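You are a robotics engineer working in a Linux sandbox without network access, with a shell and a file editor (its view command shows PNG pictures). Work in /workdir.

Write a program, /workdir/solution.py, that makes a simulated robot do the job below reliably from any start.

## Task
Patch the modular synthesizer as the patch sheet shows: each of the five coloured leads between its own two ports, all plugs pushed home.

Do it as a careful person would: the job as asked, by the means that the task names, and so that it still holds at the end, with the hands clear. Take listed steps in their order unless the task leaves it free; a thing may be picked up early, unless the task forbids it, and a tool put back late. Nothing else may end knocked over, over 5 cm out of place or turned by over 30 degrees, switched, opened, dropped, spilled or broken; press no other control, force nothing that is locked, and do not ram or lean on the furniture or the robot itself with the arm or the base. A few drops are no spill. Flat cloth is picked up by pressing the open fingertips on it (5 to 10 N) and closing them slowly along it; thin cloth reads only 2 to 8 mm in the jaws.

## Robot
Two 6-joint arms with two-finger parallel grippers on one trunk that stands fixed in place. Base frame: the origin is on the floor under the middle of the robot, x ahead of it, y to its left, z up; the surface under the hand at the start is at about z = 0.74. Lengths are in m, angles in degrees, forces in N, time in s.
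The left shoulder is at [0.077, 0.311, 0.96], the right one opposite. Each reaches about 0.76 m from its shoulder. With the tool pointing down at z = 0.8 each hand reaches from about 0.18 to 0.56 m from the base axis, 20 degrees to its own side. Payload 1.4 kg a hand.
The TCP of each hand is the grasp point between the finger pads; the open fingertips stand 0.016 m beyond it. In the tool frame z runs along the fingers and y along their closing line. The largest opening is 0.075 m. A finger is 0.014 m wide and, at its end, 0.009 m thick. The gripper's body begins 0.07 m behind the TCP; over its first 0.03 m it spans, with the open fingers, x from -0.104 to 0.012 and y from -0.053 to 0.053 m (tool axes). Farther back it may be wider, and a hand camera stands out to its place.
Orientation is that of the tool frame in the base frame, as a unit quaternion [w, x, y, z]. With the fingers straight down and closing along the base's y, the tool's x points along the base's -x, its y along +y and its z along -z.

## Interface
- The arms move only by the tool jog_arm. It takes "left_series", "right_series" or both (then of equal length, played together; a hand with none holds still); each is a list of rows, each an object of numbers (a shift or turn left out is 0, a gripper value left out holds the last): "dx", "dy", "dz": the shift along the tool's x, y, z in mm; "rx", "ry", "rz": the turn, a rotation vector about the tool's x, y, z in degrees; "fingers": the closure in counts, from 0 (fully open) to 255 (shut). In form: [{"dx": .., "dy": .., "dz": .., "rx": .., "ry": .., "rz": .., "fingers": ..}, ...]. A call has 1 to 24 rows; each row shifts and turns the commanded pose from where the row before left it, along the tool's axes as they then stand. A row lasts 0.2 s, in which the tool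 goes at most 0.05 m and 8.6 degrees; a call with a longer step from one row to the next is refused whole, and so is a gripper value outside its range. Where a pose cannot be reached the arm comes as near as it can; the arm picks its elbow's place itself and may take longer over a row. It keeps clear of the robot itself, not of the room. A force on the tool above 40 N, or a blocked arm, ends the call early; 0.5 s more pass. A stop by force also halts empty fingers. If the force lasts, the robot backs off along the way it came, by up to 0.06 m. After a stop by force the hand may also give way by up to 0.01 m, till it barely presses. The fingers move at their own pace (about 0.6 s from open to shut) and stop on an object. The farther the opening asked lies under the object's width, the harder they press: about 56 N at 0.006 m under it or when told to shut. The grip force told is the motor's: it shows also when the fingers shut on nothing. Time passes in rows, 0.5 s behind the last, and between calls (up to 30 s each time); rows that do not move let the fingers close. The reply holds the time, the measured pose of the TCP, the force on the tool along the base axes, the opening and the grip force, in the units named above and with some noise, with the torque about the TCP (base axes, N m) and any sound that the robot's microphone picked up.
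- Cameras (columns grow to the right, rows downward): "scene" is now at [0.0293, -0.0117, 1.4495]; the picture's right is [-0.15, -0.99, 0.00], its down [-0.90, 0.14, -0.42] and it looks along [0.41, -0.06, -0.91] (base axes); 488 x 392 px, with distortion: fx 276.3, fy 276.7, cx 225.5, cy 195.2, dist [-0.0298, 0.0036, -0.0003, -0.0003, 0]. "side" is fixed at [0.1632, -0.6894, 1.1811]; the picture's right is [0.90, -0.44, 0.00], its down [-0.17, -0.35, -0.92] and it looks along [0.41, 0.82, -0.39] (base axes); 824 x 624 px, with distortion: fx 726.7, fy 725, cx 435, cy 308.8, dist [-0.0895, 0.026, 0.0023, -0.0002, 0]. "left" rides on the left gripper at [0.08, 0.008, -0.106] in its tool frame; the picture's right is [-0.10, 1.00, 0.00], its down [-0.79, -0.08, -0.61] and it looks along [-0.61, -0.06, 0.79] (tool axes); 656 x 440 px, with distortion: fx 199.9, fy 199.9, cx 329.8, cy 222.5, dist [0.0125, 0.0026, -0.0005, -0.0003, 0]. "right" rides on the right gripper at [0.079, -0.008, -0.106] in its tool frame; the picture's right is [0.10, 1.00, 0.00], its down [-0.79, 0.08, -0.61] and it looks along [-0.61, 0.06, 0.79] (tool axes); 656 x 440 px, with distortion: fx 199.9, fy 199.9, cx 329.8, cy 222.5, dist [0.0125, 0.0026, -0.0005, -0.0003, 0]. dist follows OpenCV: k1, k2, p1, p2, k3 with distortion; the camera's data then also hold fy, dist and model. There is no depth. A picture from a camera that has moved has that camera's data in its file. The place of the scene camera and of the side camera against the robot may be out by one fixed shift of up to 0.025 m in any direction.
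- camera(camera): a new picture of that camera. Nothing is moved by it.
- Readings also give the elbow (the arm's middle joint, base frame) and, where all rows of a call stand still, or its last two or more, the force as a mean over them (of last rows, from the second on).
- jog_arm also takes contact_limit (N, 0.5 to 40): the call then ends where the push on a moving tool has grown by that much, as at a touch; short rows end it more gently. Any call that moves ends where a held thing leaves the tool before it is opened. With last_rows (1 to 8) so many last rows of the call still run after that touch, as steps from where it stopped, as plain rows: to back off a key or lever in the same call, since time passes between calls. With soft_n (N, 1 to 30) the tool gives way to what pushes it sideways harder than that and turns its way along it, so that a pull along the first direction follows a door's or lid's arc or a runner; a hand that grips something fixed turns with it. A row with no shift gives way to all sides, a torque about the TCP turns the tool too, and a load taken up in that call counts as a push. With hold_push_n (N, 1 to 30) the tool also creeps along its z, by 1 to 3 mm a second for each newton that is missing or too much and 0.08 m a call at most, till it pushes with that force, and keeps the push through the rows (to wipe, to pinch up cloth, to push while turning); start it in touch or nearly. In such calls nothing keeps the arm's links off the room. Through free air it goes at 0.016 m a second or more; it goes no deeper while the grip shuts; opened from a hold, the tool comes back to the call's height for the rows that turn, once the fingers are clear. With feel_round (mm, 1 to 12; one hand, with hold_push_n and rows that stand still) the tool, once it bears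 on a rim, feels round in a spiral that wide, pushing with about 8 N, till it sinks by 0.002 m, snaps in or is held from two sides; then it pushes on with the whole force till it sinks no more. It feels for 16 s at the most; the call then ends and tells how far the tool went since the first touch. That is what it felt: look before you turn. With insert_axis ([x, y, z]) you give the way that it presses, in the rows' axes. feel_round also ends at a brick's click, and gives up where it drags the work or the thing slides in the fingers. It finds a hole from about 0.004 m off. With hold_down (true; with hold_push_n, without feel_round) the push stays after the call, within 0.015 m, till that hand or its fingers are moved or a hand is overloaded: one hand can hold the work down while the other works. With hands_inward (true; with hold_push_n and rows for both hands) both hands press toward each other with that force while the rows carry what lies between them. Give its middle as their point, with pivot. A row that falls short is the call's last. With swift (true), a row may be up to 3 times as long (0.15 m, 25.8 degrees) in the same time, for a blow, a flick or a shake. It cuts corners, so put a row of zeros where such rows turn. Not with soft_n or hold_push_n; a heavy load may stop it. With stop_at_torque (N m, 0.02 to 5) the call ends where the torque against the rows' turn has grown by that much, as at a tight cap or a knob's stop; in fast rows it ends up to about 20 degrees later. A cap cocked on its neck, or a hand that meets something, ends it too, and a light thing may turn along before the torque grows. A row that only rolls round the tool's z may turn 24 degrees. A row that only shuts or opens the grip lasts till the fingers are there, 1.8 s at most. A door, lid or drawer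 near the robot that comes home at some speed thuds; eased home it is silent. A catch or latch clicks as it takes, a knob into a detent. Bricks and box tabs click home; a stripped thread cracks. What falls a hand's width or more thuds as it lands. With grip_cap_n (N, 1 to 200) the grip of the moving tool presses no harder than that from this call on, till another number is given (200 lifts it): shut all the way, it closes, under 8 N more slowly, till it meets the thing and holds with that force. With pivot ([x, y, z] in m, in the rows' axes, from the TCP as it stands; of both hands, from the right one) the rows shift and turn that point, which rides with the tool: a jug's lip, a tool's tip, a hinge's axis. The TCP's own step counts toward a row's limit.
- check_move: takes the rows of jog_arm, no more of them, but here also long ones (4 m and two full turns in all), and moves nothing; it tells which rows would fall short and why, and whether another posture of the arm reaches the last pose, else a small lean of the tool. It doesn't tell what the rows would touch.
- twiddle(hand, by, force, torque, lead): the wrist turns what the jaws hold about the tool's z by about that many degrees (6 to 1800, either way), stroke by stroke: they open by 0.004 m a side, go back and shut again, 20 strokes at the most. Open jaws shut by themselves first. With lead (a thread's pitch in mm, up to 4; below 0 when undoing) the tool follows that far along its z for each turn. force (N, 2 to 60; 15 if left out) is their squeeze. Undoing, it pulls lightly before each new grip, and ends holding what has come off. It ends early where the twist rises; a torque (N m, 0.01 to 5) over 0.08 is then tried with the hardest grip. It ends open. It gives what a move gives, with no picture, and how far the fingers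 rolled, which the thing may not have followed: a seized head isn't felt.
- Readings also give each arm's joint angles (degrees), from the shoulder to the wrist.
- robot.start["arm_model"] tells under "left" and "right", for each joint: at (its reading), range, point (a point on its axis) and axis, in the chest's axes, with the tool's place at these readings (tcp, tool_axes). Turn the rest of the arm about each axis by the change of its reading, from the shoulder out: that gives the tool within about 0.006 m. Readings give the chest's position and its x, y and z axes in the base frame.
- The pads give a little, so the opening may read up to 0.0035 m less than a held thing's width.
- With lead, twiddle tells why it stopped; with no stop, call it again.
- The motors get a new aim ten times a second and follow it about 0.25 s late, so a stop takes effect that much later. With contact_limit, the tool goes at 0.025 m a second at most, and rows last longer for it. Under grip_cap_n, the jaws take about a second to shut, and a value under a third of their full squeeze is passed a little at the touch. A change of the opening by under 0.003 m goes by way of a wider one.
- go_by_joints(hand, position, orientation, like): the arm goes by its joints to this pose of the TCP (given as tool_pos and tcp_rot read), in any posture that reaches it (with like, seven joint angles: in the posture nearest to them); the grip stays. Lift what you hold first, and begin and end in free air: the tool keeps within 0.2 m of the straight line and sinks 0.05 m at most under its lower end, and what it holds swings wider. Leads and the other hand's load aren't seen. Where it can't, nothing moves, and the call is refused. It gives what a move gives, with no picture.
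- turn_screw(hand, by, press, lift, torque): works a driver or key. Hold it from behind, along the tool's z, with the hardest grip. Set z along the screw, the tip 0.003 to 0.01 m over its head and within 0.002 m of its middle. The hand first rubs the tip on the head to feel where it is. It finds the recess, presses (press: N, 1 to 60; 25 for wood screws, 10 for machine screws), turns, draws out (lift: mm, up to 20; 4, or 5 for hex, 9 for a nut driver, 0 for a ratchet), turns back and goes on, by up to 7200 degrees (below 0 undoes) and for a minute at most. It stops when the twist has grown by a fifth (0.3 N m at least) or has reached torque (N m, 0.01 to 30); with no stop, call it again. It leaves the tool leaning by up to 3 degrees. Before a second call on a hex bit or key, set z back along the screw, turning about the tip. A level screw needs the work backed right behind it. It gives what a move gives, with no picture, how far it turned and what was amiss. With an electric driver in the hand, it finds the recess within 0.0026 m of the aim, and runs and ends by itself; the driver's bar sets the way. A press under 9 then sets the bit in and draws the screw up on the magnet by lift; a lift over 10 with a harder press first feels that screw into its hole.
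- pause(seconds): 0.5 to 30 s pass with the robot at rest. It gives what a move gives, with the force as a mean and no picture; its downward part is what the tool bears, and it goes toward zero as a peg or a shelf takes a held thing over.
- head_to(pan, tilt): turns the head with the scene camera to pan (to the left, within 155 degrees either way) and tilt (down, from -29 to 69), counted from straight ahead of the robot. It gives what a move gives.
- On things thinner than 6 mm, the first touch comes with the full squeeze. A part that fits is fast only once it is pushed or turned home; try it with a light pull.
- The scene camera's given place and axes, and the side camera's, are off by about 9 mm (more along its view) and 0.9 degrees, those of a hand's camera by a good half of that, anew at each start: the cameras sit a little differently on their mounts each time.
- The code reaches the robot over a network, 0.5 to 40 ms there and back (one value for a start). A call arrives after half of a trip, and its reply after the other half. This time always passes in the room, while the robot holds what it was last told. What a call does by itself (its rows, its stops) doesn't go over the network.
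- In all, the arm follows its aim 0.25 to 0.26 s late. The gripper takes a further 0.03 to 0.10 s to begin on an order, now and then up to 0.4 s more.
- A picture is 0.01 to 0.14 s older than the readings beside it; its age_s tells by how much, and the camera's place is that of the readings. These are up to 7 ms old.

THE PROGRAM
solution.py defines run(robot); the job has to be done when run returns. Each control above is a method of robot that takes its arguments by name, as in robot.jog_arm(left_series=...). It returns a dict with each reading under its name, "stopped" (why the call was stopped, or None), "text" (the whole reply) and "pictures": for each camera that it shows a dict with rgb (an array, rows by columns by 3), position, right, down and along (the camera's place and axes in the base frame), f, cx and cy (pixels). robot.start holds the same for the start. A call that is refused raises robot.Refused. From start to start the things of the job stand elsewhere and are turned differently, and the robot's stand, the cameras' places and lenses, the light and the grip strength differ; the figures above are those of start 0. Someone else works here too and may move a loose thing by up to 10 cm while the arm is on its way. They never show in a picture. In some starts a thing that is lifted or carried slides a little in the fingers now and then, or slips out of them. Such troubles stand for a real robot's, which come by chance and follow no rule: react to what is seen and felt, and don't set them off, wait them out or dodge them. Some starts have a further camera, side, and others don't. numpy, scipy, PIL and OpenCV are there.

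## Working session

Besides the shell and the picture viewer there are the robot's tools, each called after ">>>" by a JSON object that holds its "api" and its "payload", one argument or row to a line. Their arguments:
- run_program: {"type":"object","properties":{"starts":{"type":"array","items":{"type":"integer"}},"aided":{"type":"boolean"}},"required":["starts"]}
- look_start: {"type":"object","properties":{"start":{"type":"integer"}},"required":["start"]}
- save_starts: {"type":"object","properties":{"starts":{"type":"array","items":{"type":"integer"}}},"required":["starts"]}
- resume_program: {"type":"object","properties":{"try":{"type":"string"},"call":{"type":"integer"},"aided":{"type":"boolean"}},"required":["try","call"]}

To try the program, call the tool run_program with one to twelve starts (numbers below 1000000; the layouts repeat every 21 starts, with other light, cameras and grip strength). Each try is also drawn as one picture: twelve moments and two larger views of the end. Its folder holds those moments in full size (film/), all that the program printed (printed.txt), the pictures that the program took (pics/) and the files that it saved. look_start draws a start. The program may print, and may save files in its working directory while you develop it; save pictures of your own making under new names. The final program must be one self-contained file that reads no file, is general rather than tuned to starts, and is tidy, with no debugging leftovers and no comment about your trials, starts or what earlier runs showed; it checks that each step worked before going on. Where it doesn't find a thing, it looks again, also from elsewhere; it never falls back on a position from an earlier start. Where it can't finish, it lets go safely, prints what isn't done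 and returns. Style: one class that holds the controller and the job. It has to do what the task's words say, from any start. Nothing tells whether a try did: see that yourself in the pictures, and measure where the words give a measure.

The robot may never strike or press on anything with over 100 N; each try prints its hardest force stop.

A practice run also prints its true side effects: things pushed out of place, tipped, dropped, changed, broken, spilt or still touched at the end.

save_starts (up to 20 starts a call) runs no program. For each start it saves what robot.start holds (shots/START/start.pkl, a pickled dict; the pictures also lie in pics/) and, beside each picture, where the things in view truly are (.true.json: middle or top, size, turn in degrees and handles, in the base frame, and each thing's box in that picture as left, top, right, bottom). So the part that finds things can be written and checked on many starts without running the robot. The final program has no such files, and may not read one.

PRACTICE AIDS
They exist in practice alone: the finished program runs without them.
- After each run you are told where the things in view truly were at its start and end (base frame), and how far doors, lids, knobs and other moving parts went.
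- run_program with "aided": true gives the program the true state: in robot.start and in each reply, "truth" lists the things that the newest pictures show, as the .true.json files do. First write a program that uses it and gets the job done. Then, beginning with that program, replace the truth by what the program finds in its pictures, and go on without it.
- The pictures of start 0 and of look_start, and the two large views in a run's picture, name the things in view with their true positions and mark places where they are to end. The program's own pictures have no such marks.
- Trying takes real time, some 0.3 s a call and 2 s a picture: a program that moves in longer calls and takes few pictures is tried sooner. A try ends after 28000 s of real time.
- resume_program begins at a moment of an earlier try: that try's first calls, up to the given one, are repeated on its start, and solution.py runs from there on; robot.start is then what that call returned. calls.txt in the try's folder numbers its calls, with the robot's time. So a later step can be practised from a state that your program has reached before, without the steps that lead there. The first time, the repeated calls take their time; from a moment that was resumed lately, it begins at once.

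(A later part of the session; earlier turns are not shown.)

```bash
cd /workdir; ls; wc -l src/*.py; cat mk.sh; cat lg.sh
```

```text
__pycache__
e1.py
e10.py
e11.py
e2.py
e3.py
e4.py
e5.py
e6.py
e7.py
e8.py
e9.py
lg.sh
mk.sh
pics
runs
shots
solution.py
src
start0
tools
v
  286 src/a_head.py
   86 src/b_panel.py
  178 src/c_motion.py
   77 src/d_calib.py
   48 src/e_look.py
  116 src/f_plug.py
  188 src/g_fetch.py
  135 src/h_insert.py
   53 src/i_job.py
 1167 total
cd /workdir; cat src/[a-y]_*.py tools/devhead.py $1 > solution.py; python -m py_compile solution.py
for d in /workdir/runs/$1*; do echo "# $(basename $d)"; grep -v "${2:-look\|settle\|press\|==}" $d/log.txt | sed 's/, array([^)]*)//g; s/ t [0-9.]*//; s/out of reach, approached as far as the arm can://; s/np.float64//g; s/\[ /[/g' | cut -c1-${4:-120} | tr '\n' '|' | tr -s ' ' | cut -c1-${3:-1800}; echo; tail -1 $d/printed.txt | cut -c1-200; done
```

```bash
cd /workdir; cat src/a_head.py src/b_panel.py
```

```text
"""Patches the modular synthesizer with two arms."""
from itertools import combinations, compress, product
from types import SimpleNamespace

import cv2
import numpy as np
from scipy.optimize import least_squares
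from scipy.spatial.transform import Rotation

X, Y, Z = np.eye(3)
HANDS = ("left", "right")
OTHER = {"left": "right", "right": "left"}
SIDE = {"left": 1, "right": -1}

TABLE_Z = 0.74
PANEL_Z = 0.7895
SYNTH_HALF = (0.076, 0.183)

# The panel's ports from left to right, back row first, and the patch sheet's list.
PORT_NAMES = (
    "SEQUENCER PITCH", "OSCILLATOR PITCH", "WOBBLE SINE", "FILTER CUTOFF",
    "FILTER HIGH", "ENVELOPE GATE", "AMPLIFIER LEVEL",
    "SEQUENCER GATE", "OSCILLATOR RAMP", "WOBBLE SQUARE", "FILTER IN",
    "FILTER LOW", "ENVELOPE OUT", "AMPLIFIER IN")
PORTS = {name: np.array([(-0.008, -0.052)[i // 7], 0.048 * (3 - i % 7), 0.0])
         for i, name in enumerate(PORT_NAMES)}
PATCH = {
    "red": ("SEQUENCER PITCH", "OSCILLATOR PITCH"),
    "green": ("WOBBLE SINE", "FILTER CUTOFF"),
    "yellow": ("OSCILLATOR RAMP", "FILTER IN"),
    "white": ("ENVELOPE OUT", "AMPLIFIER LEVEL"),
    "blue": ("FILTER LOW", "AMPLIFIER IN"),
}
MODULES = tuple(dict.fromkeys(name.split()[0] for name in PORT_NAMES))
DIVIDERS = (0.168, 0.12, 0.072, 0.024, -0.072, -0.12, -0.168)
WORD_SIZES = {
    "PITCH": (7.4, 30), "SINE": (7.4, 23.3), "CUTOFF": (7.4, 38.7), "HIGH": (7.4, 24.8), "GATE": (7.4, 27),
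    "LEVEL": (7.4, 32.3), "RAMP": (7.4, 30), "SQUARE": (6.2, 34.5), "IN": (7.4, 9.5), "LOW": (7.4, 23),
    "OUT": (7.4, 21.3), "SEQUENCER": (5, 41), "OSCILLATOR": (5, 41.5), "WOBBLE": (6.8, 41.5),
    "FILTER": (7.4, 35), "ENVELOPE": (5.6, 41.5), "AMPLIFIER": (5.6, 41.5)}
KNOBS = [np.array([0.050, 0.048 * (3 - i), 0.0]) for i in range(7)]
# Patches of the panel that fix a camera's place: x, y, half their length and width, and their own error.
MARKS = np.array(
    [(x, y, 0.0105, 0.0105, 0.0001) for x, y, _ in PORTS.values()]
    + [(x + 0.0165, y, 0.0055, WORD_SIZES[name.split()[1]][1] / 2000 + 0.002, 0.0004) for name, (x, y, _) in PORTS.items()]
    + [(-0.071, y, 0.006, 0.01, 0.0002) for y in DIVIDERS] + [(0.026, y, 0.01, 0.01, 0.0003) for y in DIVIDERS[1:-1]])
# A lead's hue, how far it may be off, and its least strength of colour.
DYES = {"red": (32, 22, 0.35), "yellow": (82, 22, 0.7), "green": (157, 36, 0.3), "blue": (248, 32, 0.3)}

# A plug's own z runs from its middle toward its pin. Its outline, in mm: place along z, distance
# from the axis, how far the edge faces along z, weight, and whether it has the lead's colour.
PIN_TIP, RIM, PLUG_RADIUS = 0.0255, 0.0125, 0.0055
OUTLINE = np.array([(z, side * r, facing, weight, dyed) for side in (-1, 1) for z, r, facing, weight, dyed in (
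    *[(z, 5.5, 0, 1, 1) for z in (-12, -7, -2, 3, 7, 10.5)], (-16, 4.25, -0.64, 2, 1),
    (-20, 3, 0, 1, 1), (-23.5, 3, 0, 1, 1), (-30, 2.1, 0, 0.7, 1), (12.5, 3.7, 1, 2.5, 1),
    *[(z, 1.75, 0, 0.6, 0) for z in (15.5, 19, 22.5)], (25.4, 0.1, 1, 0.4, 0))])
# Places beside a plug, in the same form, where neither an edge nor its colour belongs.
BARE = np.array([(z, side * r, 0) for side in (-1, 1) for z, r in (
    (-33, 6), (-27, 6), (-9, 9), (0, 9), (9, 9), (17, 5.5), (21, 5.5), (25, 5.5))])
OUTLINE_SHARES = OUTLINE[:, 3] / OUTLINE[:, 3].sum()
FINGER = ((0.008, 0.017), (-0.008, 0.017), (-0.07, -0.04), (0.01, -0.04))
FINGERTIPS = np.array([[0.0065, -0.0393, 0.016], [0.0065, 0.0393, 0.016]])

# What is estimated from the pictures: the synthesizer's x, y and turn, and for each arm its
# joints' fixed errors, their play, and the error of its camera's mount.
SYNTH = slice(0, 3)
OFFSET = {"left": slice(3, 9), "right": slice(21, 27)}
PLAY = {"left": slice(9, 15), "right": slice(27, 33)}
MOUNT = {"left": slice(15, 21), "right": slice(33, 39)}
SYNTH_SPREAD = np.array([0.02, 0.02, 0.04])
PLAY_SPREAD = np.radians([0.2, 0.2, 0.2, 0.3, 0.3, 0.3])
ARM_SPREAD = np.r_[np.radians([1.5, 1.5, 1.5, 3, 3, 3]), PLAY_SPREAD, [0.006] * 3, [0.007] * 3]

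FRICTION_LAG = np.radians([0.2, 0.4, 0.4, 0.4, 0.25, 0.3])
JOINT_STIFFNESS = np.array([80, 80, 80, 20, 10, 10])
OPEN, WIDE, AJAR, LOOSE, SHUT = 0, 40, 150, 187, 255
LIGHT_PUSH = 2.8
PLUG_WIDTHS = (0.0075, 0.0125)

# How far the tool leans while it holds a plug upright, and the left hand's bearing at the panel.
SLANT, PANEL_YAW = 60, -32

# Stances (x, y, z, yaw, pitch) of the left hand; the right hand's are their mirror images.
PARK = (0.32, 0.30, 0.98, -10, 15)
OVERVIEWS = ((0.33, 0.15, 0.97, 0, 0), (0.40, 0.26, 0.97, 0, 5), (0.28, 0.12, 0.92, -20, -10))
LIFT_LYING = (0.40, 0.0, 1.19, -35, 75)
LIFT_UPRIGHT = ((0.35, 0.04, 0.90, -52, 50), (0.34, 0.07, 1.0, -55, 28), (0.34, 0.07, 1.08, -55, 10))
LIFT_REVERSED = (0.35, 0.06, 1.15, -55, 32)
HAND_DOWN = ((0.42, 0.06, 1.17, -10, 60), (0.46, 0.12, 1.14, 20, 40), (0.46, 0.11, 1.05, 35, 18))
STAND_BACK = ((0.44, 0.19, 1.06, 15, 25), (0.34, 0.19, 0.97, -30, 40))
SPREAD_TAKER = ((0.39, 0.08, 0.87, -62, 57), (0.38, 0.11, 0.89, -60, 58), (0.38, 0.115, 0.89, -55, 60))
SPREAD_HOLDER = ((0.39, 0.05, 1.04, -55, 25), (0.39, 0.09, 0.98, -58, 42), (0.38, 0.115, 0.89, -55, 60))
PUT_DOWN = ((0.36, 0.04, 0.98, -30, 35), (0.37, 0.10, 0.80, -20, 25))
INSPECT = (0.39, 0.085, 0.89, -42, 60)
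# Views of a dangling plug: how far before and above it the tool stands, its yaw and its pitch.
GLANCES = ((0.07, 0.05, -80, 55), (0.08, 0.085, -35, 40), (0.08, 0.085, -75, 40), (0.07, 0.05, -28, 55))
SURVEY = ((0.40, 0.17, 0.98, -10, 10), (0.36, 0.16, 0.90, -45, 55), (0.44, 0.15, 0.88, 5, 30))

TEXEL = 0.00025
TEXTURE_HALF = (0.095, 0.19)


def turn(axis, degrees):
    return Rotation.from_rotvec(np.radians(degrees) * axis).as_matrix()


def frame(position, axes=np.eye(3)):
    pose = np.eye(4)
    pose[:3, :3], pose[:3, 3] = axes, position
    return pose


def carry(pose, points):
    return np.asarray(points) @ pose[:3, :3].T + pose[:3, 3]


def nudge(pose, twist):
    """Shifts a pose and turns it about its own origin; the twist is in base axes."""
    return frame(pose[:3, 3] + twist[:3],
                 Rotation.from_rotvec(twist[3:]).as_matrix() @ pose[:3, :3])


def twist_between(start, end):
    return np.r_[end[:3, 3] - start[:3, 3],
                 Rotation.from_matrix(end[:3, :3] @ start[:3, :3].T).as_rotvec()]


def tool_pose(stance):
    """A stance is x, y, z, yaw, pitch: fingers down, then leaning by pitch toward the bearing yaw."""
    return frame(stance[:3], turn(Z, stance[3]) @ turn(Y, 180 - stance[4]))


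def stance_of(pose):
    yaw = bearing(np.cross(pose[:3, 1], Z))
    return np.r_[pose[:3, 3], yaw, np.degrees(np.arctan2(pose[:3, 2] @ heading(yaw), -pose[2, 2]))]


def sided(hand, stances):
    """Stances are written for the left hand and mirrored for the right."""
    return np.array(stances, float) * [1, SIDE[hand], 1, SIDE[hand], 1]


def heading(degrees):
    return turn(Z, degrees) @ X


def bearing(vector):
    return np.degrees(np.arctan2(vector[1], vector[0]))


def unit(vector):
    return vector / np.sqrt(np.einsum("...i,...i", vector, vector))[..., None]


def blur(image, sigma):
    return cv2.GaussianBlur(image, (0, 0), sigma)


def make_view(picture):
    """A picture without distortion, with its lens and its camera's pose."""
    lens = np.array([[picture["f"], 0, picture["cx"]],
                     [0, picture.get("fy", picture["f"]), picture["cy"]], [0, 0, 1]])
    rgb = np.asarray(picture["rgb"], np.float32) / 255
    maps = cv2.initUndistortRectifyMap(lens, np.array(picture.get("dist", [0.0] * 5), float),
                                       None, lens, rgb.shape[1::-1], cv2.CV_32FC1)
    rgb = cv2.remap(rgb, *maps, cv2.INTER_CUBIC, borderMode=cv2.BORDER_REPLICATE).clip(0, 1)
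    axes = np.array([picture["right"], picture["down"], picture["along"]]).T
    return SimpleNamespace(rgb=rgb, grey=rgb.mean(axis=2), clear=np.ones(rgb.shape[:2], np.float32), lens=lens,
                           pose=frame(picture["position"], Rotation.from_matrix(axes).as_matrix()))


def project(view, points, pose=None):
    pose = view.pose if pose is None else pose
    matrix = view.lens @ pose[:3, :3].T
    local = matrix @ np.reshape(points, (-1, 3)).T - (matrix @ pose[:3, 3])[:, None]
    return (local[:2] / np.maximum(local[2], 1e-3)).T.reshape(*np.shape(points)[:-1], 2)


def sample(image, pixels):
    """Reads an image between its pixels; what lies outside it reads as zero."""
    flat = pixels.reshape(-1, 2).astype(np.float32)
    padded = np.resize(flat, (-(-len(flat) // 512), 512, 2))
    values = cv2.remap(image, padded, None, cv2.INTER_LINEAR)
    return values.reshape(-1, *image.shape[2:])[:len(flat)].reshape(pixels.shape[:-1] + image.shape[2:])


def grid(xs, ys, z):
    return np.stack(np.broadcast_arrays(xs[:, None], ys[None, :], z), axis=-1)


def peak(scores):
    """The place (column, row) and height of a score map's best value."""
    row, column = np.unravel_index(scores.argmax(), scores.shape)
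    place = np.array([column, row], float)
    for k, line, at in ((0, scores[row], column), (1, scores[:, column], row)):
        if 0 < at < len(line) - 1:
            a, b, c = line[at - 1:at + 2]
            place[k] += 0.5 * (a - c) / min(a - 2 * b + c, -1e-9)
    return place, scores[row, column]


def plug_pose(middle, axis, up=Z):
    """A plug's pose; its x lies as near to the direction up as it can."""
    across = unit(np.cross(axis, up))
    return frame(middle, np.column_stack([np.cross(across, axis), across, axis]))


def held_as(pose):
    """A plug in a hand: its pose and its pin's tip in the tool's axes, the pitch that sets it upright,
    and whether it can be plugged in like that."""
    slant = np.degrees(np.arctan2(pose[0, 2], pose[2, 2]))
    fits = 50 < slant < 73 and 0.001 < pose[:3, 3] @ pose[:3, 2] < 0.02
    return SimpleNamespace(pose=pose, tip=carry(pose, PIN_TIP * Z), slant=slant, fits=fits)


def tint(view, colour, lying=False):
    """For each pixel, from 0 to 1, how well it fits a lead's colour; only a lying plug is well lit."""
    light = view.rgb / view.table
    red, green, blue = np.log(light + 0.1).transpose(2, 0, 1)
    a, b = 0.87 * (red - green), (red + green) / 2 - blue
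    strength, shade = np.hypot(a, b), light.mean(axis=2)
    if colour == "white":
        most, darkest = (0.3, 1.0) if lying else (0.5, 0.25)
        fit = ((most - strength) / 0.15).clip(0, 1) * ((shade - darkest) / 0.35).clip(0, 1)
    else:
        hue, width, least = DYES[colour]
        off = (np.degrees(np.arctan2(b, a)) - hue + 180) % 360 - 180
        fit = (2.2 * (1 - abs(off) / width)).clip(0, 1) * ((strength - least) / 0.2).clip(0, 1)
    return fit if lying else np.maximum(fit, (2.5 * (0.4 - shade)).clip(0, 0.6))


def edge_colours(view):
    """The picture in a form in which a step of shade or of colour counts alike in light and shadow."""
    light = np.log(view.rgb / view.table + 0.4).astype(np.float32)
    shade = light.mean(axis=2, keepdims=True)
    return 2 * light - shade


def outline(view, middles, axes, shape=OUTLINE):
    """Where the outlines of such plugs show, and the outward direction there."""
    middles, axes = middles[..., None, :], axes[..., None, :]
    sight = unit(view.pose[:3, 3] - middles)
    across = unit(np.cross(axes, sight))
    along, out, facing = shape[:, :1] / 1000, shape[:, 1:2] / 1000, shape[:, 2:3]
    bulge = (along == RIM) * np.sqrt(np.maximum(PLUG_RADIUS ** 2 - out ** 2, 0))
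    deep = -np.sign((sight * axes).sum(-1, keepdims=True)) * np.cross(across, axes)
    points = middles + along * axes + out * across + bulge * deep
    pixels = project(view, points)
    tangent = project(view, points + 0.001 * (np.sqrt(1 - facing ** 2) * axes - facing * np.sign(out) * across))
    normals = unit(tangent - pixels + 1e-9)[..., ::-1] * (1, -1)
    outward = project(view, points + 0.001 * (np.sign(out) * (facing < 1) * across + facing * axes)) - pixels
    return pixels, normals * np.sign((normals * outward).sum(-1, keepdims=True))


def draw_word(texture, word, middle, size, shade):
    ink = cv2.putText(np.zeros((100, 600), np.uint8), word, (10, 70), cv2.FONT_HERSHEY_SIMPLEX, 2, 255, 9)
    left, top, width, height = cv2.boundingRect(ink)
    row, column = np.round((np.array(middle) - np.divide(size, 2) + TEXTURE_HALF) / TEXEL).astype(int)
    rows, columns = np.round(np.divide(size, TEXEL)).astype(int)
    ink = cv2.resize(ink[top:top + height, left:left + width], (columns, rows), interpolation=cv2.INTER_AREA)
    patch = texture[row:row + rows, column:column + columns]
    patch += (shade - patch) * ink[::-1, ::-1] / 255


def draw_panel():
    """The panel in grey, from above: rows run along its x, columns along its y."""
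    xs, ys = (np.arange(-half, half, TEXEL) + TEXEL / 2 for half in TEXTURE_HALF)
    x, y = xs[:, None], ys[None, :]
    texture = np.full((len(xs), len(ys)), 0.7, np.float32)
    for line in DIVIDERS:
        texture[:, abs(ys - line) < 0.0005] = 0.25
        texture[np.hypot(abs(x) - 0.069, abs(y - line) - 0.006) < 0.0018] = 0.42
    texture[abs(xs - 0.026) < 0.0058] = 0.2
    for word, (left, right) in zip(MODULES, zip(DIVIDERS, DIVIDERS[1:])):
        draw_word(texture, word, (0.0262, (left + right) / 2), np.divide(WORD_SIZES[word], 1000), 0.7)
    for name, (px, py, _) in PORTS.items():
        word = name.split()[1]
        draw_word(texture, word, (px + 0.0165, py), np.divide(WORD_SIZES[word], 1000), 0.15)
        for radius, shade in ((0.0087, 0.15), (0.0068, 0.75), (0.0021, 0.1)):
            texture[np.hypot(x - px, y - py) < radius] = shade
    for px, py, _ in KNOBS:
        texture[np.hypot(x - px - 0.002, y - py) < 0.008] = 0.15
    texture[:, abs(ys) > 0.168] = 0.28
    texture[xs < -0.074] = 0.13
    texture[xs > 0.074] = 0.5
    return blur(texture, 1.0)


class Setback(Exception):
    """A step did not work; the job goes on from how things then stand."""


class Patcher:
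    def find_synth(self, view):
        """The panel's pose and the match's quality, from a wide view."""
        step = 0.0025
        template = cv2.resize(blur(self.texture, 5), None, fx=TEXEL / step, fy=TEXEL / step,
                              interpolation=cv2.INTER_AREA)
        template = template - blur(template, 5)
        xs, ys = np.arange(-0.25, 0.25, step), np.arange(-0.5, 0.5, step)
        best = (-1, None)
        for yaw in range(-45, 46, 2):
            plane = frame([0.55, 0, PANEL_Z], turn(Z, yaw))
            flat = sample(view.grey, project(view, carry(plane, grid(xs, ys, 0.0))))
            place, score = peak(cv2.matchTemplate(flat - blur(flat, 5), template, cv2.TM_CCOEFF_NORMED))
            if score > best[0]:
                middle = place[::-1] * step + (xs[0], ys[0]) + TEXTURE_HALF
                best = (score, plane @ frame([*middle, 0]))
        return best[1], best[0]

    def render_panel(self, view, pose):
        """How the panel would look from a camera at this pose."""
        local = np.linalg.inv(pose) @ self.synth
        x, y = TEXEL / 2 - np.array(TEXTURE_HALF)
        to_panel = np.array([[0, TEXEL, x], [TEXEL, 0, y], [0, 0, 1]])
        finer = np.array([[3, 0, 1], [0, 5, 2], [0, 0, 1]])
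        height, width = view.grey.shape
        image = cv2.warpPerspective(self.texture, finer @ view.lens @ local[:3, [0, 1, 3]] @ to_panel,
                                    (3 * width, 5 * height), borderValue=0.3)
        return blur(cv2.resize(image, (width, height), interpolation=cv2.INTER_AREA), 0.7)

    def match_marks(self, view, pose, reach):
        """Finds the panel's marks within about reach of their places: points, pixels, and errors in pixels."""
        expected = self.render_panel(view, pose)
        limit = np.array(view.grey.shape[::-1])
        covered = [tuple(PORTS[port][:2]) for port in self.standing]
        found = []
        for x, y, length, width, error in MARKS:
            point = carry(self.synth, (x, y, 0))
            box = project(view, carry(self.synth, grid(x + np.array([-length, length]), y + np.array([-width, width]), 0.0)), pose)
            low, high = np.floor(box.min((0, 1)) - 3).astype(int), np.ceil(box.max((0, 1)) + 4).astype(int)
            if (x, y) in covered or (low < 0).any() or (high > limit).any() or (high - low).min() < 10:
                continue
            scale = view.lens[0, 0] / ((point - pose[:3, 3]) @ pose[:3, 2])
            margin = int(2 + reach * (scale + 500))
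            first, last = np.maximum(low - margin, 0), np.minimum(high + margin, limit)
            place, score = peak(cv2.matchTemplate(
                view.grey[first[1]:last[1], first[0]:last[0]],
                expected[low[1]:high[1], low[0]:high[0]], cv2.TM_CCOEFF_NORMED))
            if score > 0.55:
                found.append([*point, *project(view, point, pose) + place + first - low,
                              np.hypot(0.2, scale * error) / score ** 2])
        found = np.reshape(found, (-1, 6))
        return found[:, :3], found[:, 3:5], found[:, 5]

    def register(self, view, reach):
        """The marks of the panel (its own axes) that agree on one camera pose, with their pixels and errors."""
        pose = view.pose
        spread = np.r_[[0.012] * 3, [0.05] * 3]
        for reach, slack in ((reach, 7), (0.004, 3.5), (0.001, 2.5)):
            points, pixels, errors = self.match_marks(view, pose, reach)
            if len(points) < 4:
                return None

            def misses(x):
                return (project(view, points, nudge(pose, x * spread)) - pixels) / errors[:, None]
            now = misses(np.zeros(6))
            slopes = np.stack([(misses(1e-3 * d) - now) * 1e3 for d in np.eye(6)], axis=-1)
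            triples = np.array(list(combinations(range(len(points)), 3)))
            a, b = slopes[triples].reshape(-1, 6, 6), -now[triples].reshape(-1, 6, 1)
            guesses = np.linalg.solve(a.transpose(0, 2, 1) @ a + 2 * np.eye(6), a.transpose(0, 2, 1) @ b)[..., 0]
            gaps = np.linalg.norm(np.einsum("nij,gj->gni", slopes, guesses) + now, axis=-1)
            votes = np.maximum(1 - (gaps / slack) ** 2, 0).sum(1) - 0.1 * (guesses ** 2).sum(1)
            good = gaps[votes.argmax()] < slack
            offset = twist_between(view.pose, pose) / spread
            pose = nudge(pose, spread * least_squares(lambda x: np.r_[misses(x)[good].ravel(), 0.7 * (x + offset)],
                                                      guesses[votes.argmax()], loss="soft_l1").x)
        good = np.linalg.norm(misses(np.zeros(6)), axis=1) < 2.5
        if good.sum() < 6:
            return None
        return SimpleNamespace(points=carry(np.linalg.inv(self.synth), points[good]), pixels=pixels[good],
                               errors=errors[good], pose=pose)
```

```bash
cd /workdir; cat src/c_motion.py src/d_calib.py
```

```text
    def __init__(self, robot):
        self.robot = robot
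        self.texture = draw_panel()
        self.state = np.zeros(39)
        self.doubt = np.diag(np.r_[SYNTH_SPREAD, ARM_SPREAD, ARM_SPREAD] ** 2)
        self.sounds = set()
        self.table = {}
        self.standing = {}
        self.home = set()
        self.missed = []
        self.arms = {}
        for hand in HANDS:
            model = robot.start["arm_model"][hand]
            chest = np.array(robot.start["chest position"])
            used = [0, 1, 3, 4, 5, 6]
            self.arms[hand] = SimpleNamespace(
                held=None, joints=np.radians(model["at"])[used],
                zero=np.radians(model["at"])[used], limits=np.radians(model["range"])[used],
                points=np.array(model["point"])[used] + chest, axes=unit(np.array(model["axis"])[used]),
                tool=frame(np.array(model["tcp"]) + chest,
                           Rotation.from_matrix(np.array(model["tool_axes"]).T).as_matrix()))
        self.take_readings(robot.start)
        for hand, arm in self.arms.items():
            arm.command, arm.stance = arm.read, stance_of(arm.read)
            arm.mount = np.linalg.inv(arm.read) @ make_view(robot.start["pictures"][hand]).pose

    def forward(self, hand, joints):
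        """The tool's pose at these joint angles, and its twist per joint."""
        arm = self.arms[hand]
        turns = Rotation.from_rotvec(arm.axes * (joints - arm.zero)[:, None]).as_matrix()
        moved, points, axes = np.eye(4), [], []
        for point, axis, rotation in zip(arm.points, arm.axes, turns):
            points.append(carry(moved, point))
            axes.append(moved[:3, :3] @ axis)
            moved = moved @ frame(point - rotation @ point, rotation)
        pose = moved @ arm.tool
        return pose, np.vstack([np.cross(axes, pose[:3, 3] - points).T, np.transpose(axes)])

    def inverse(self, hand, pose, joints, error=0.0):
        """Joint angles that come nearest to a pose, and by how much they miss it."""
        arm = self.arms[hand]
        weights = np.r_[1, 1, 1, 0.2, 0.2, 0.2]
        low, high = arm.limits.T + error + np.radians([[4, 4, 15, 4, 4, 4], [-4] * 6])
        for _ in range(30):
            reached, slopes = self.forward(hand, joints)
            miss = weights * twist_between(reached, pose)
            if np.linalg.norm(miss) < 2e-5:
                break
            slopes = slopes * weights[:, None]
            for _ in range(2):
                step = np.linalg.solve(slopes.T @ slopes + 1e-5 * np.eye(6), slopes.T @ miss)
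                slopes = slopes * np.where(step > 0, joints < high, joints > low)
            joints = np.clip(joints + step * min(1, 0.35 / abs(step).max()), low, high)
        return joints, np.linalg.norm(miss)

    def take_readings(self, reply):
        for hand, arm in self.arms.items():
            w, x, y, z = reply[hand + "_tcp_rot"]
            arm.read = frame(reply[hand + "_tool_pos"], Rotation.from_quat([x, y, z, w]).as_matrix())
            told = np.radians(reply[hand + "_joint angles"])[[0, 1, 3, 4, 5, 6]]
            joints = self.inverse(hand, arm.read, told)[0]
            self.forget_play(hand, joints - arm.joints)
            arm.joints = joints
            arm.width = reply[hand + "_width"]
            arm.force = np.array(reply[hand + "_force"])
        self.sounds.update(sound for line in reply["text"].splitlines() if line.startswith("heard")
                           for sound in ("snap", "pop") if sound in line)

    def play(self, paths, fingers=None):
        """Sends commanded poses as rows, cutting long steps; tells whether they ran to the end."""
        steps = list(zip(*paths.values()))
        while steps:
            series = {hand: [] for hand in paths}
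            while steps and max(map(len, series.values())) < 24:
                twists = [twist_between(self.arms[hand].command, pose) for hand, pose in zip(paths, steps[0])]
                cuts = int(np.linalg.norm(np.reshape(twists, (-1, 2, 3)) / [[0.047], [0.142]], axis=2).max()) + 1
                for hand, twist in zip(paths, twists):
                    series[hand].append(self.next_row(hand, twist / cuts, fingers))
                steps = steps[cuts == 1:]
            reply = self.robot.jog_arm(**{hand + "_series": rows for hand, rows in series.items()})
            self.take_readings(reply)
            for hand in paths:
                arm = self.arms[hand]
                if reply["stopped"]:
                    arm.command, arm.stance = arm.read, stance_of(self.pose(hand))
                elif hand + " hand out of reach" in reply["text"]:
                    self.go_by_joints(hand, arm.read)
            self.check_grips()
            if reply["stopped"]:
                return False
        return True

    def next_row(self, hand, twist, fingers):
        arm = self.arms[hand]
        step = np.linalg.inv(arm.command) @ nudge(arm.command, twist)
        arm.command = arm.command @ step
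        values = np.r_[1000 * step[:3, 3], Rotation.from_matrix(step[:3, :3]).as_rotvec(degrees=True)]
        row = dict(zip(("dx", "dy", "dz", "rx", "ry", "rz"), map(float, values)))
        return row if fingers is None else {**row, "fingers": fingers}

    def go_by_joints(self, hand, pose):
        """Commands a pose outright, so that it is known again what the rows add to."""
        arm = self.arms[hand]
        x, y, z, w = Rotation.from_matrix(pose[:3, :3]).as_quat().tolist()
        like = np.insert(np.degrees(self.inverse(hand, pose, arm.joints)[0]), 2, 0).tolist()
        try:
            self.take_readings(self.robot.go_by_joints(
                hand=hand, position=pose[:3, 3].tolist(), orientation=[w, x, y, z], like=like))
            arm.command = pose
        except self.robot.Refused:
            arm.command = arm.read

    def check_grips(self):
        for hand, arm in self.arms.items():
            if arm.held and not PLUG_WIDTHS[0] < arm.width < PLUG_WIDTHS[1]:
                arm.held = None
                raise Setback(f"the {hand} hand lost its plug")

    def motor_angles(self, hand, pose):
        """The joint readings at which the tool truly has this pose."""
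        arm = self.arms[hand]
        error = self.state[OFFSET[hand]] + self.state[PLAY[hand]]
        return self.inverse(hand, pose, arm.joints + error, error)[0] - error

    def move(self, pace=1.0, fingers=None, **routes):
        """Takes the hands together through their stances (x, y, z, yaw, pitch)."""
        corners = np.array([np.vstack([self.arms[hand].stance, route]) for hand, route in routes.items()])
        paths = {hand: [] for hand in routes}
        for start, end in zip(corners.swapaxes(0, 1), corners.swapaxes(0, 1)[1:]):
            span = end - start
            rows = max(np.linalg.norm(span[:, :3], axis=1).max() / 0.04,
                       np.linalg.norm(span[:, 3:], axis=1).max() / 7.5)
            for share in np.linspace(0, 1, int(rows / pace) + 2)[1:]:
                for hand, stance in zip(routes, start + share * span):
                    paths[hand].append(self.forward(hand, self.motor_angles(hand, tool_pose(stance)))[0])
        for hand, route in zip(routes, corners):
            self.arms[hand].stance = route[-1]
        if not self.play(paths, fingers):
            raise Setback("an arm was stopped on its way")

    def settle(self, hand, within=0.0015):
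        """Brings a hand to rest on its stance against the friction of its joints."""
        arm = self.arms[hand]
        goal = tool_pose(arm.stance)
        for _ in range(4):
            miss = twist_between(self.pose(hand), goal)
            if np.linalg.norm(miss[:3]) < within:
                break
            slopes = self.forward(hand, arm.joints)[1] * np.r_[1, 1, 1, 0.1, 0.1, 0.1][:, None]
            needed = np.linalg.solve(slopes.T @ slopes + 1e-3 * np.eye(6), slopes.T @ np.r_[miss[:3], 0.1 * miss[3:]])
            lead = self.inverse(hand, arm.command, arm.joints)[0] - arm.joints
            way = np.sign(needed)
            push = np.where(abs(needed) > 0.0007, way * np.maximum(way * lead, 0.6 * FRICTION_LAG), 0.5 * lead)
            self.play({hand: [self.forward(hand, arm.joints + needed + push)[0]]})

    def reaches(self, hand, stance):
        return self.inverse(hand, tool_pose(stance), self.arms[hand].joints)[1] < 0.0005

    def release(self, hand, fingers=AJAR):
        self.arms[hand].held = None
        self.play({hand: [self.arms[hand].command]}, fingers)

    def holders(self):
        return [hand for hand in HANDS if self.arms[hand].held]

    def grasp(self, hand, plug):
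        """Shuts the fingers on a plug that has this pose."""
        arm = self.arms[hand]
        local = np.linalg.inv(self.pose(hand)) @ plug
        self.play({hand: [arm.command]}, SHUT)
        if not PLUG_WIDTHS[0] < arm.width < PLUG_WIDTHS[1]:
            raise Setback(f"the {hand} hand missed the plug")
        arm.held = held_as(plug_pose(local[:3, 3] * (1, 0, 1), unit(local[:3, 2] * (1, 0, 1)), turn(Y, -90) @ local[:3, 2]))

    def wait(self, seconds):
        self.take_readings(self.robot.pause(seconds=seconds))
        self.check_grips()

    @property
    def synth(self):
        return frame([*self.state[:2], PANEL_Z], turn(Z, np.degrees(self.state[2])))

    def hole(self, port):
        return carry(self.synth, PORTS[port])

    def off_synth(self, points):
        """How far points lie outside the synthesizer's outline."""
        return (abs(carry(np.linalg.inv(self.synth), points)[..., :2]) - SYNTH_HALF).max(axis=-1)

    def pose(self, hand):
        """Where the tool truly is, as far as the pictures have shown."""
        return self.forward(hand, self.arms[hand].joints + self.state[OFFSET[hand]] + self.state[PLAY[hand]])[0]

    def mount(self, hand):
        return nudge(self.arms[hand].mount, self.state[MOUNT[hand]])

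    def forget_play(self, hand, travel):
        """The farther a joint has turned, the less is known of where it lies in its play."""
        kept = np.ones(len(self.state))
        kept[PLAY[hand]] = np.exp(-abs(travel) / 0.03)
        self.state *= kept
        self.doubt *= np.outer(kept, kept)
        self.doubt[PLAY[hand], PLAY[hand]] += np.diag((1 - kept[PLAY[hand]] ** 2) * PLAY_SPREAD ** 2)

    def forget_synth(self, pose):
        self.state[SYNTH] = *pose[:2, 3], np.radians(bearing(pose[:3, 0]))
        self.doubt[SYNTH], self.doubt[:, SYNTH] = 0, 0
        self.doubt[SYNTH, SYNTH] = np.diag(SYNTH_SPREAD ** 2)

    def learn(self, misses, parts):
        """A Kalman step on misses (in standard deviations) that depend on these parts of the state."""
        before = self.state.copy()
        for _ in range(3):
            now = misses()
            slopes = np.zeros((len(now), len(before)))
            for k in np.r_[parts]:
                self.state[k] += 1e-5
                slopes[:, k] = (misses() - now) / 1e-5
                self.state[k] -= 1e-5
            gain = np.linalg.solve(slopes @ self.doubt @ slopes.T + np.eye(len(now)), slopes @ self.doubt).T
            self.state = before + gain @ (slopes @ (self.state - before) - now)
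        step = self.state - before
        surprise = step @ np.linalg.solve(self.doubt + 1e-14 * np.eye(len(step)), step)
        self.doubt = self.doubt - gain @ slopes @ self.doubt
        self.doubt = (self.doubt + self.doubt.T) / 2
        return surprise

    def learn_from_panel(self, hand, view, marks):
        def misses():
            pixels = project(view, carry(self.synth, marks.points), self.pose(hand) @ self.mount(hand))
            return ((pixels - marks.pixels) / marks.errors[:, None]).ravel()
        return self.learn(misses, (SYNTH, OFFSET[hand], PLAY[hand], MOUNT[hand]))

    def learn_from_fingertips(self, hand, view, pixels):
        self.learn(lambda: (project(view, FINGERTIPS, self.mount(hand)) - pixels).ravel() / 0.5, (MOUNT[hand],))

    def find_fingertips(self, views):
        """Where the two open fingertips show: they alone are dark in every view."""
        grey = np.max([view.grey / np.median(view.grey) for view in views], axis=0)
        cx, cy = views[0].lens[:2, 2].astype(int)
        top, left, zoom = cy - 70, cx - 100, 4
        grey = cv2.resize(grey[top:cy + 40, left:cx + 100], None, fx=zoom, fy=zoom, interpolation=cv2.INTER_CUBIC)
        dark, light = np.percentile(grey[-30 * zoom:], 15), np.median(grey[:50 * zoom])
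        _, labels = cv2.connectedComponents((grey < 0.55 * dark + 0.45 * light).astype(np.uint8))
        tips = []
        for first in (0, 100 * zoom):
            half = labels[:, first:first + 100 * zoom]
            counts = np.bincount(half[-1], minlength=2)
            rows, columns = np.nonzero(half == 1 + counts[1:].argmax())
            if not len(rows):
                return None
            apex = np.array([first + columns[rows < rows.min() + 2 * zoom].mean(), rows.min()])
            tips.append((apex + 0.5) / zoom - 0.5 + (left, top))
        return np.array(tips)
```

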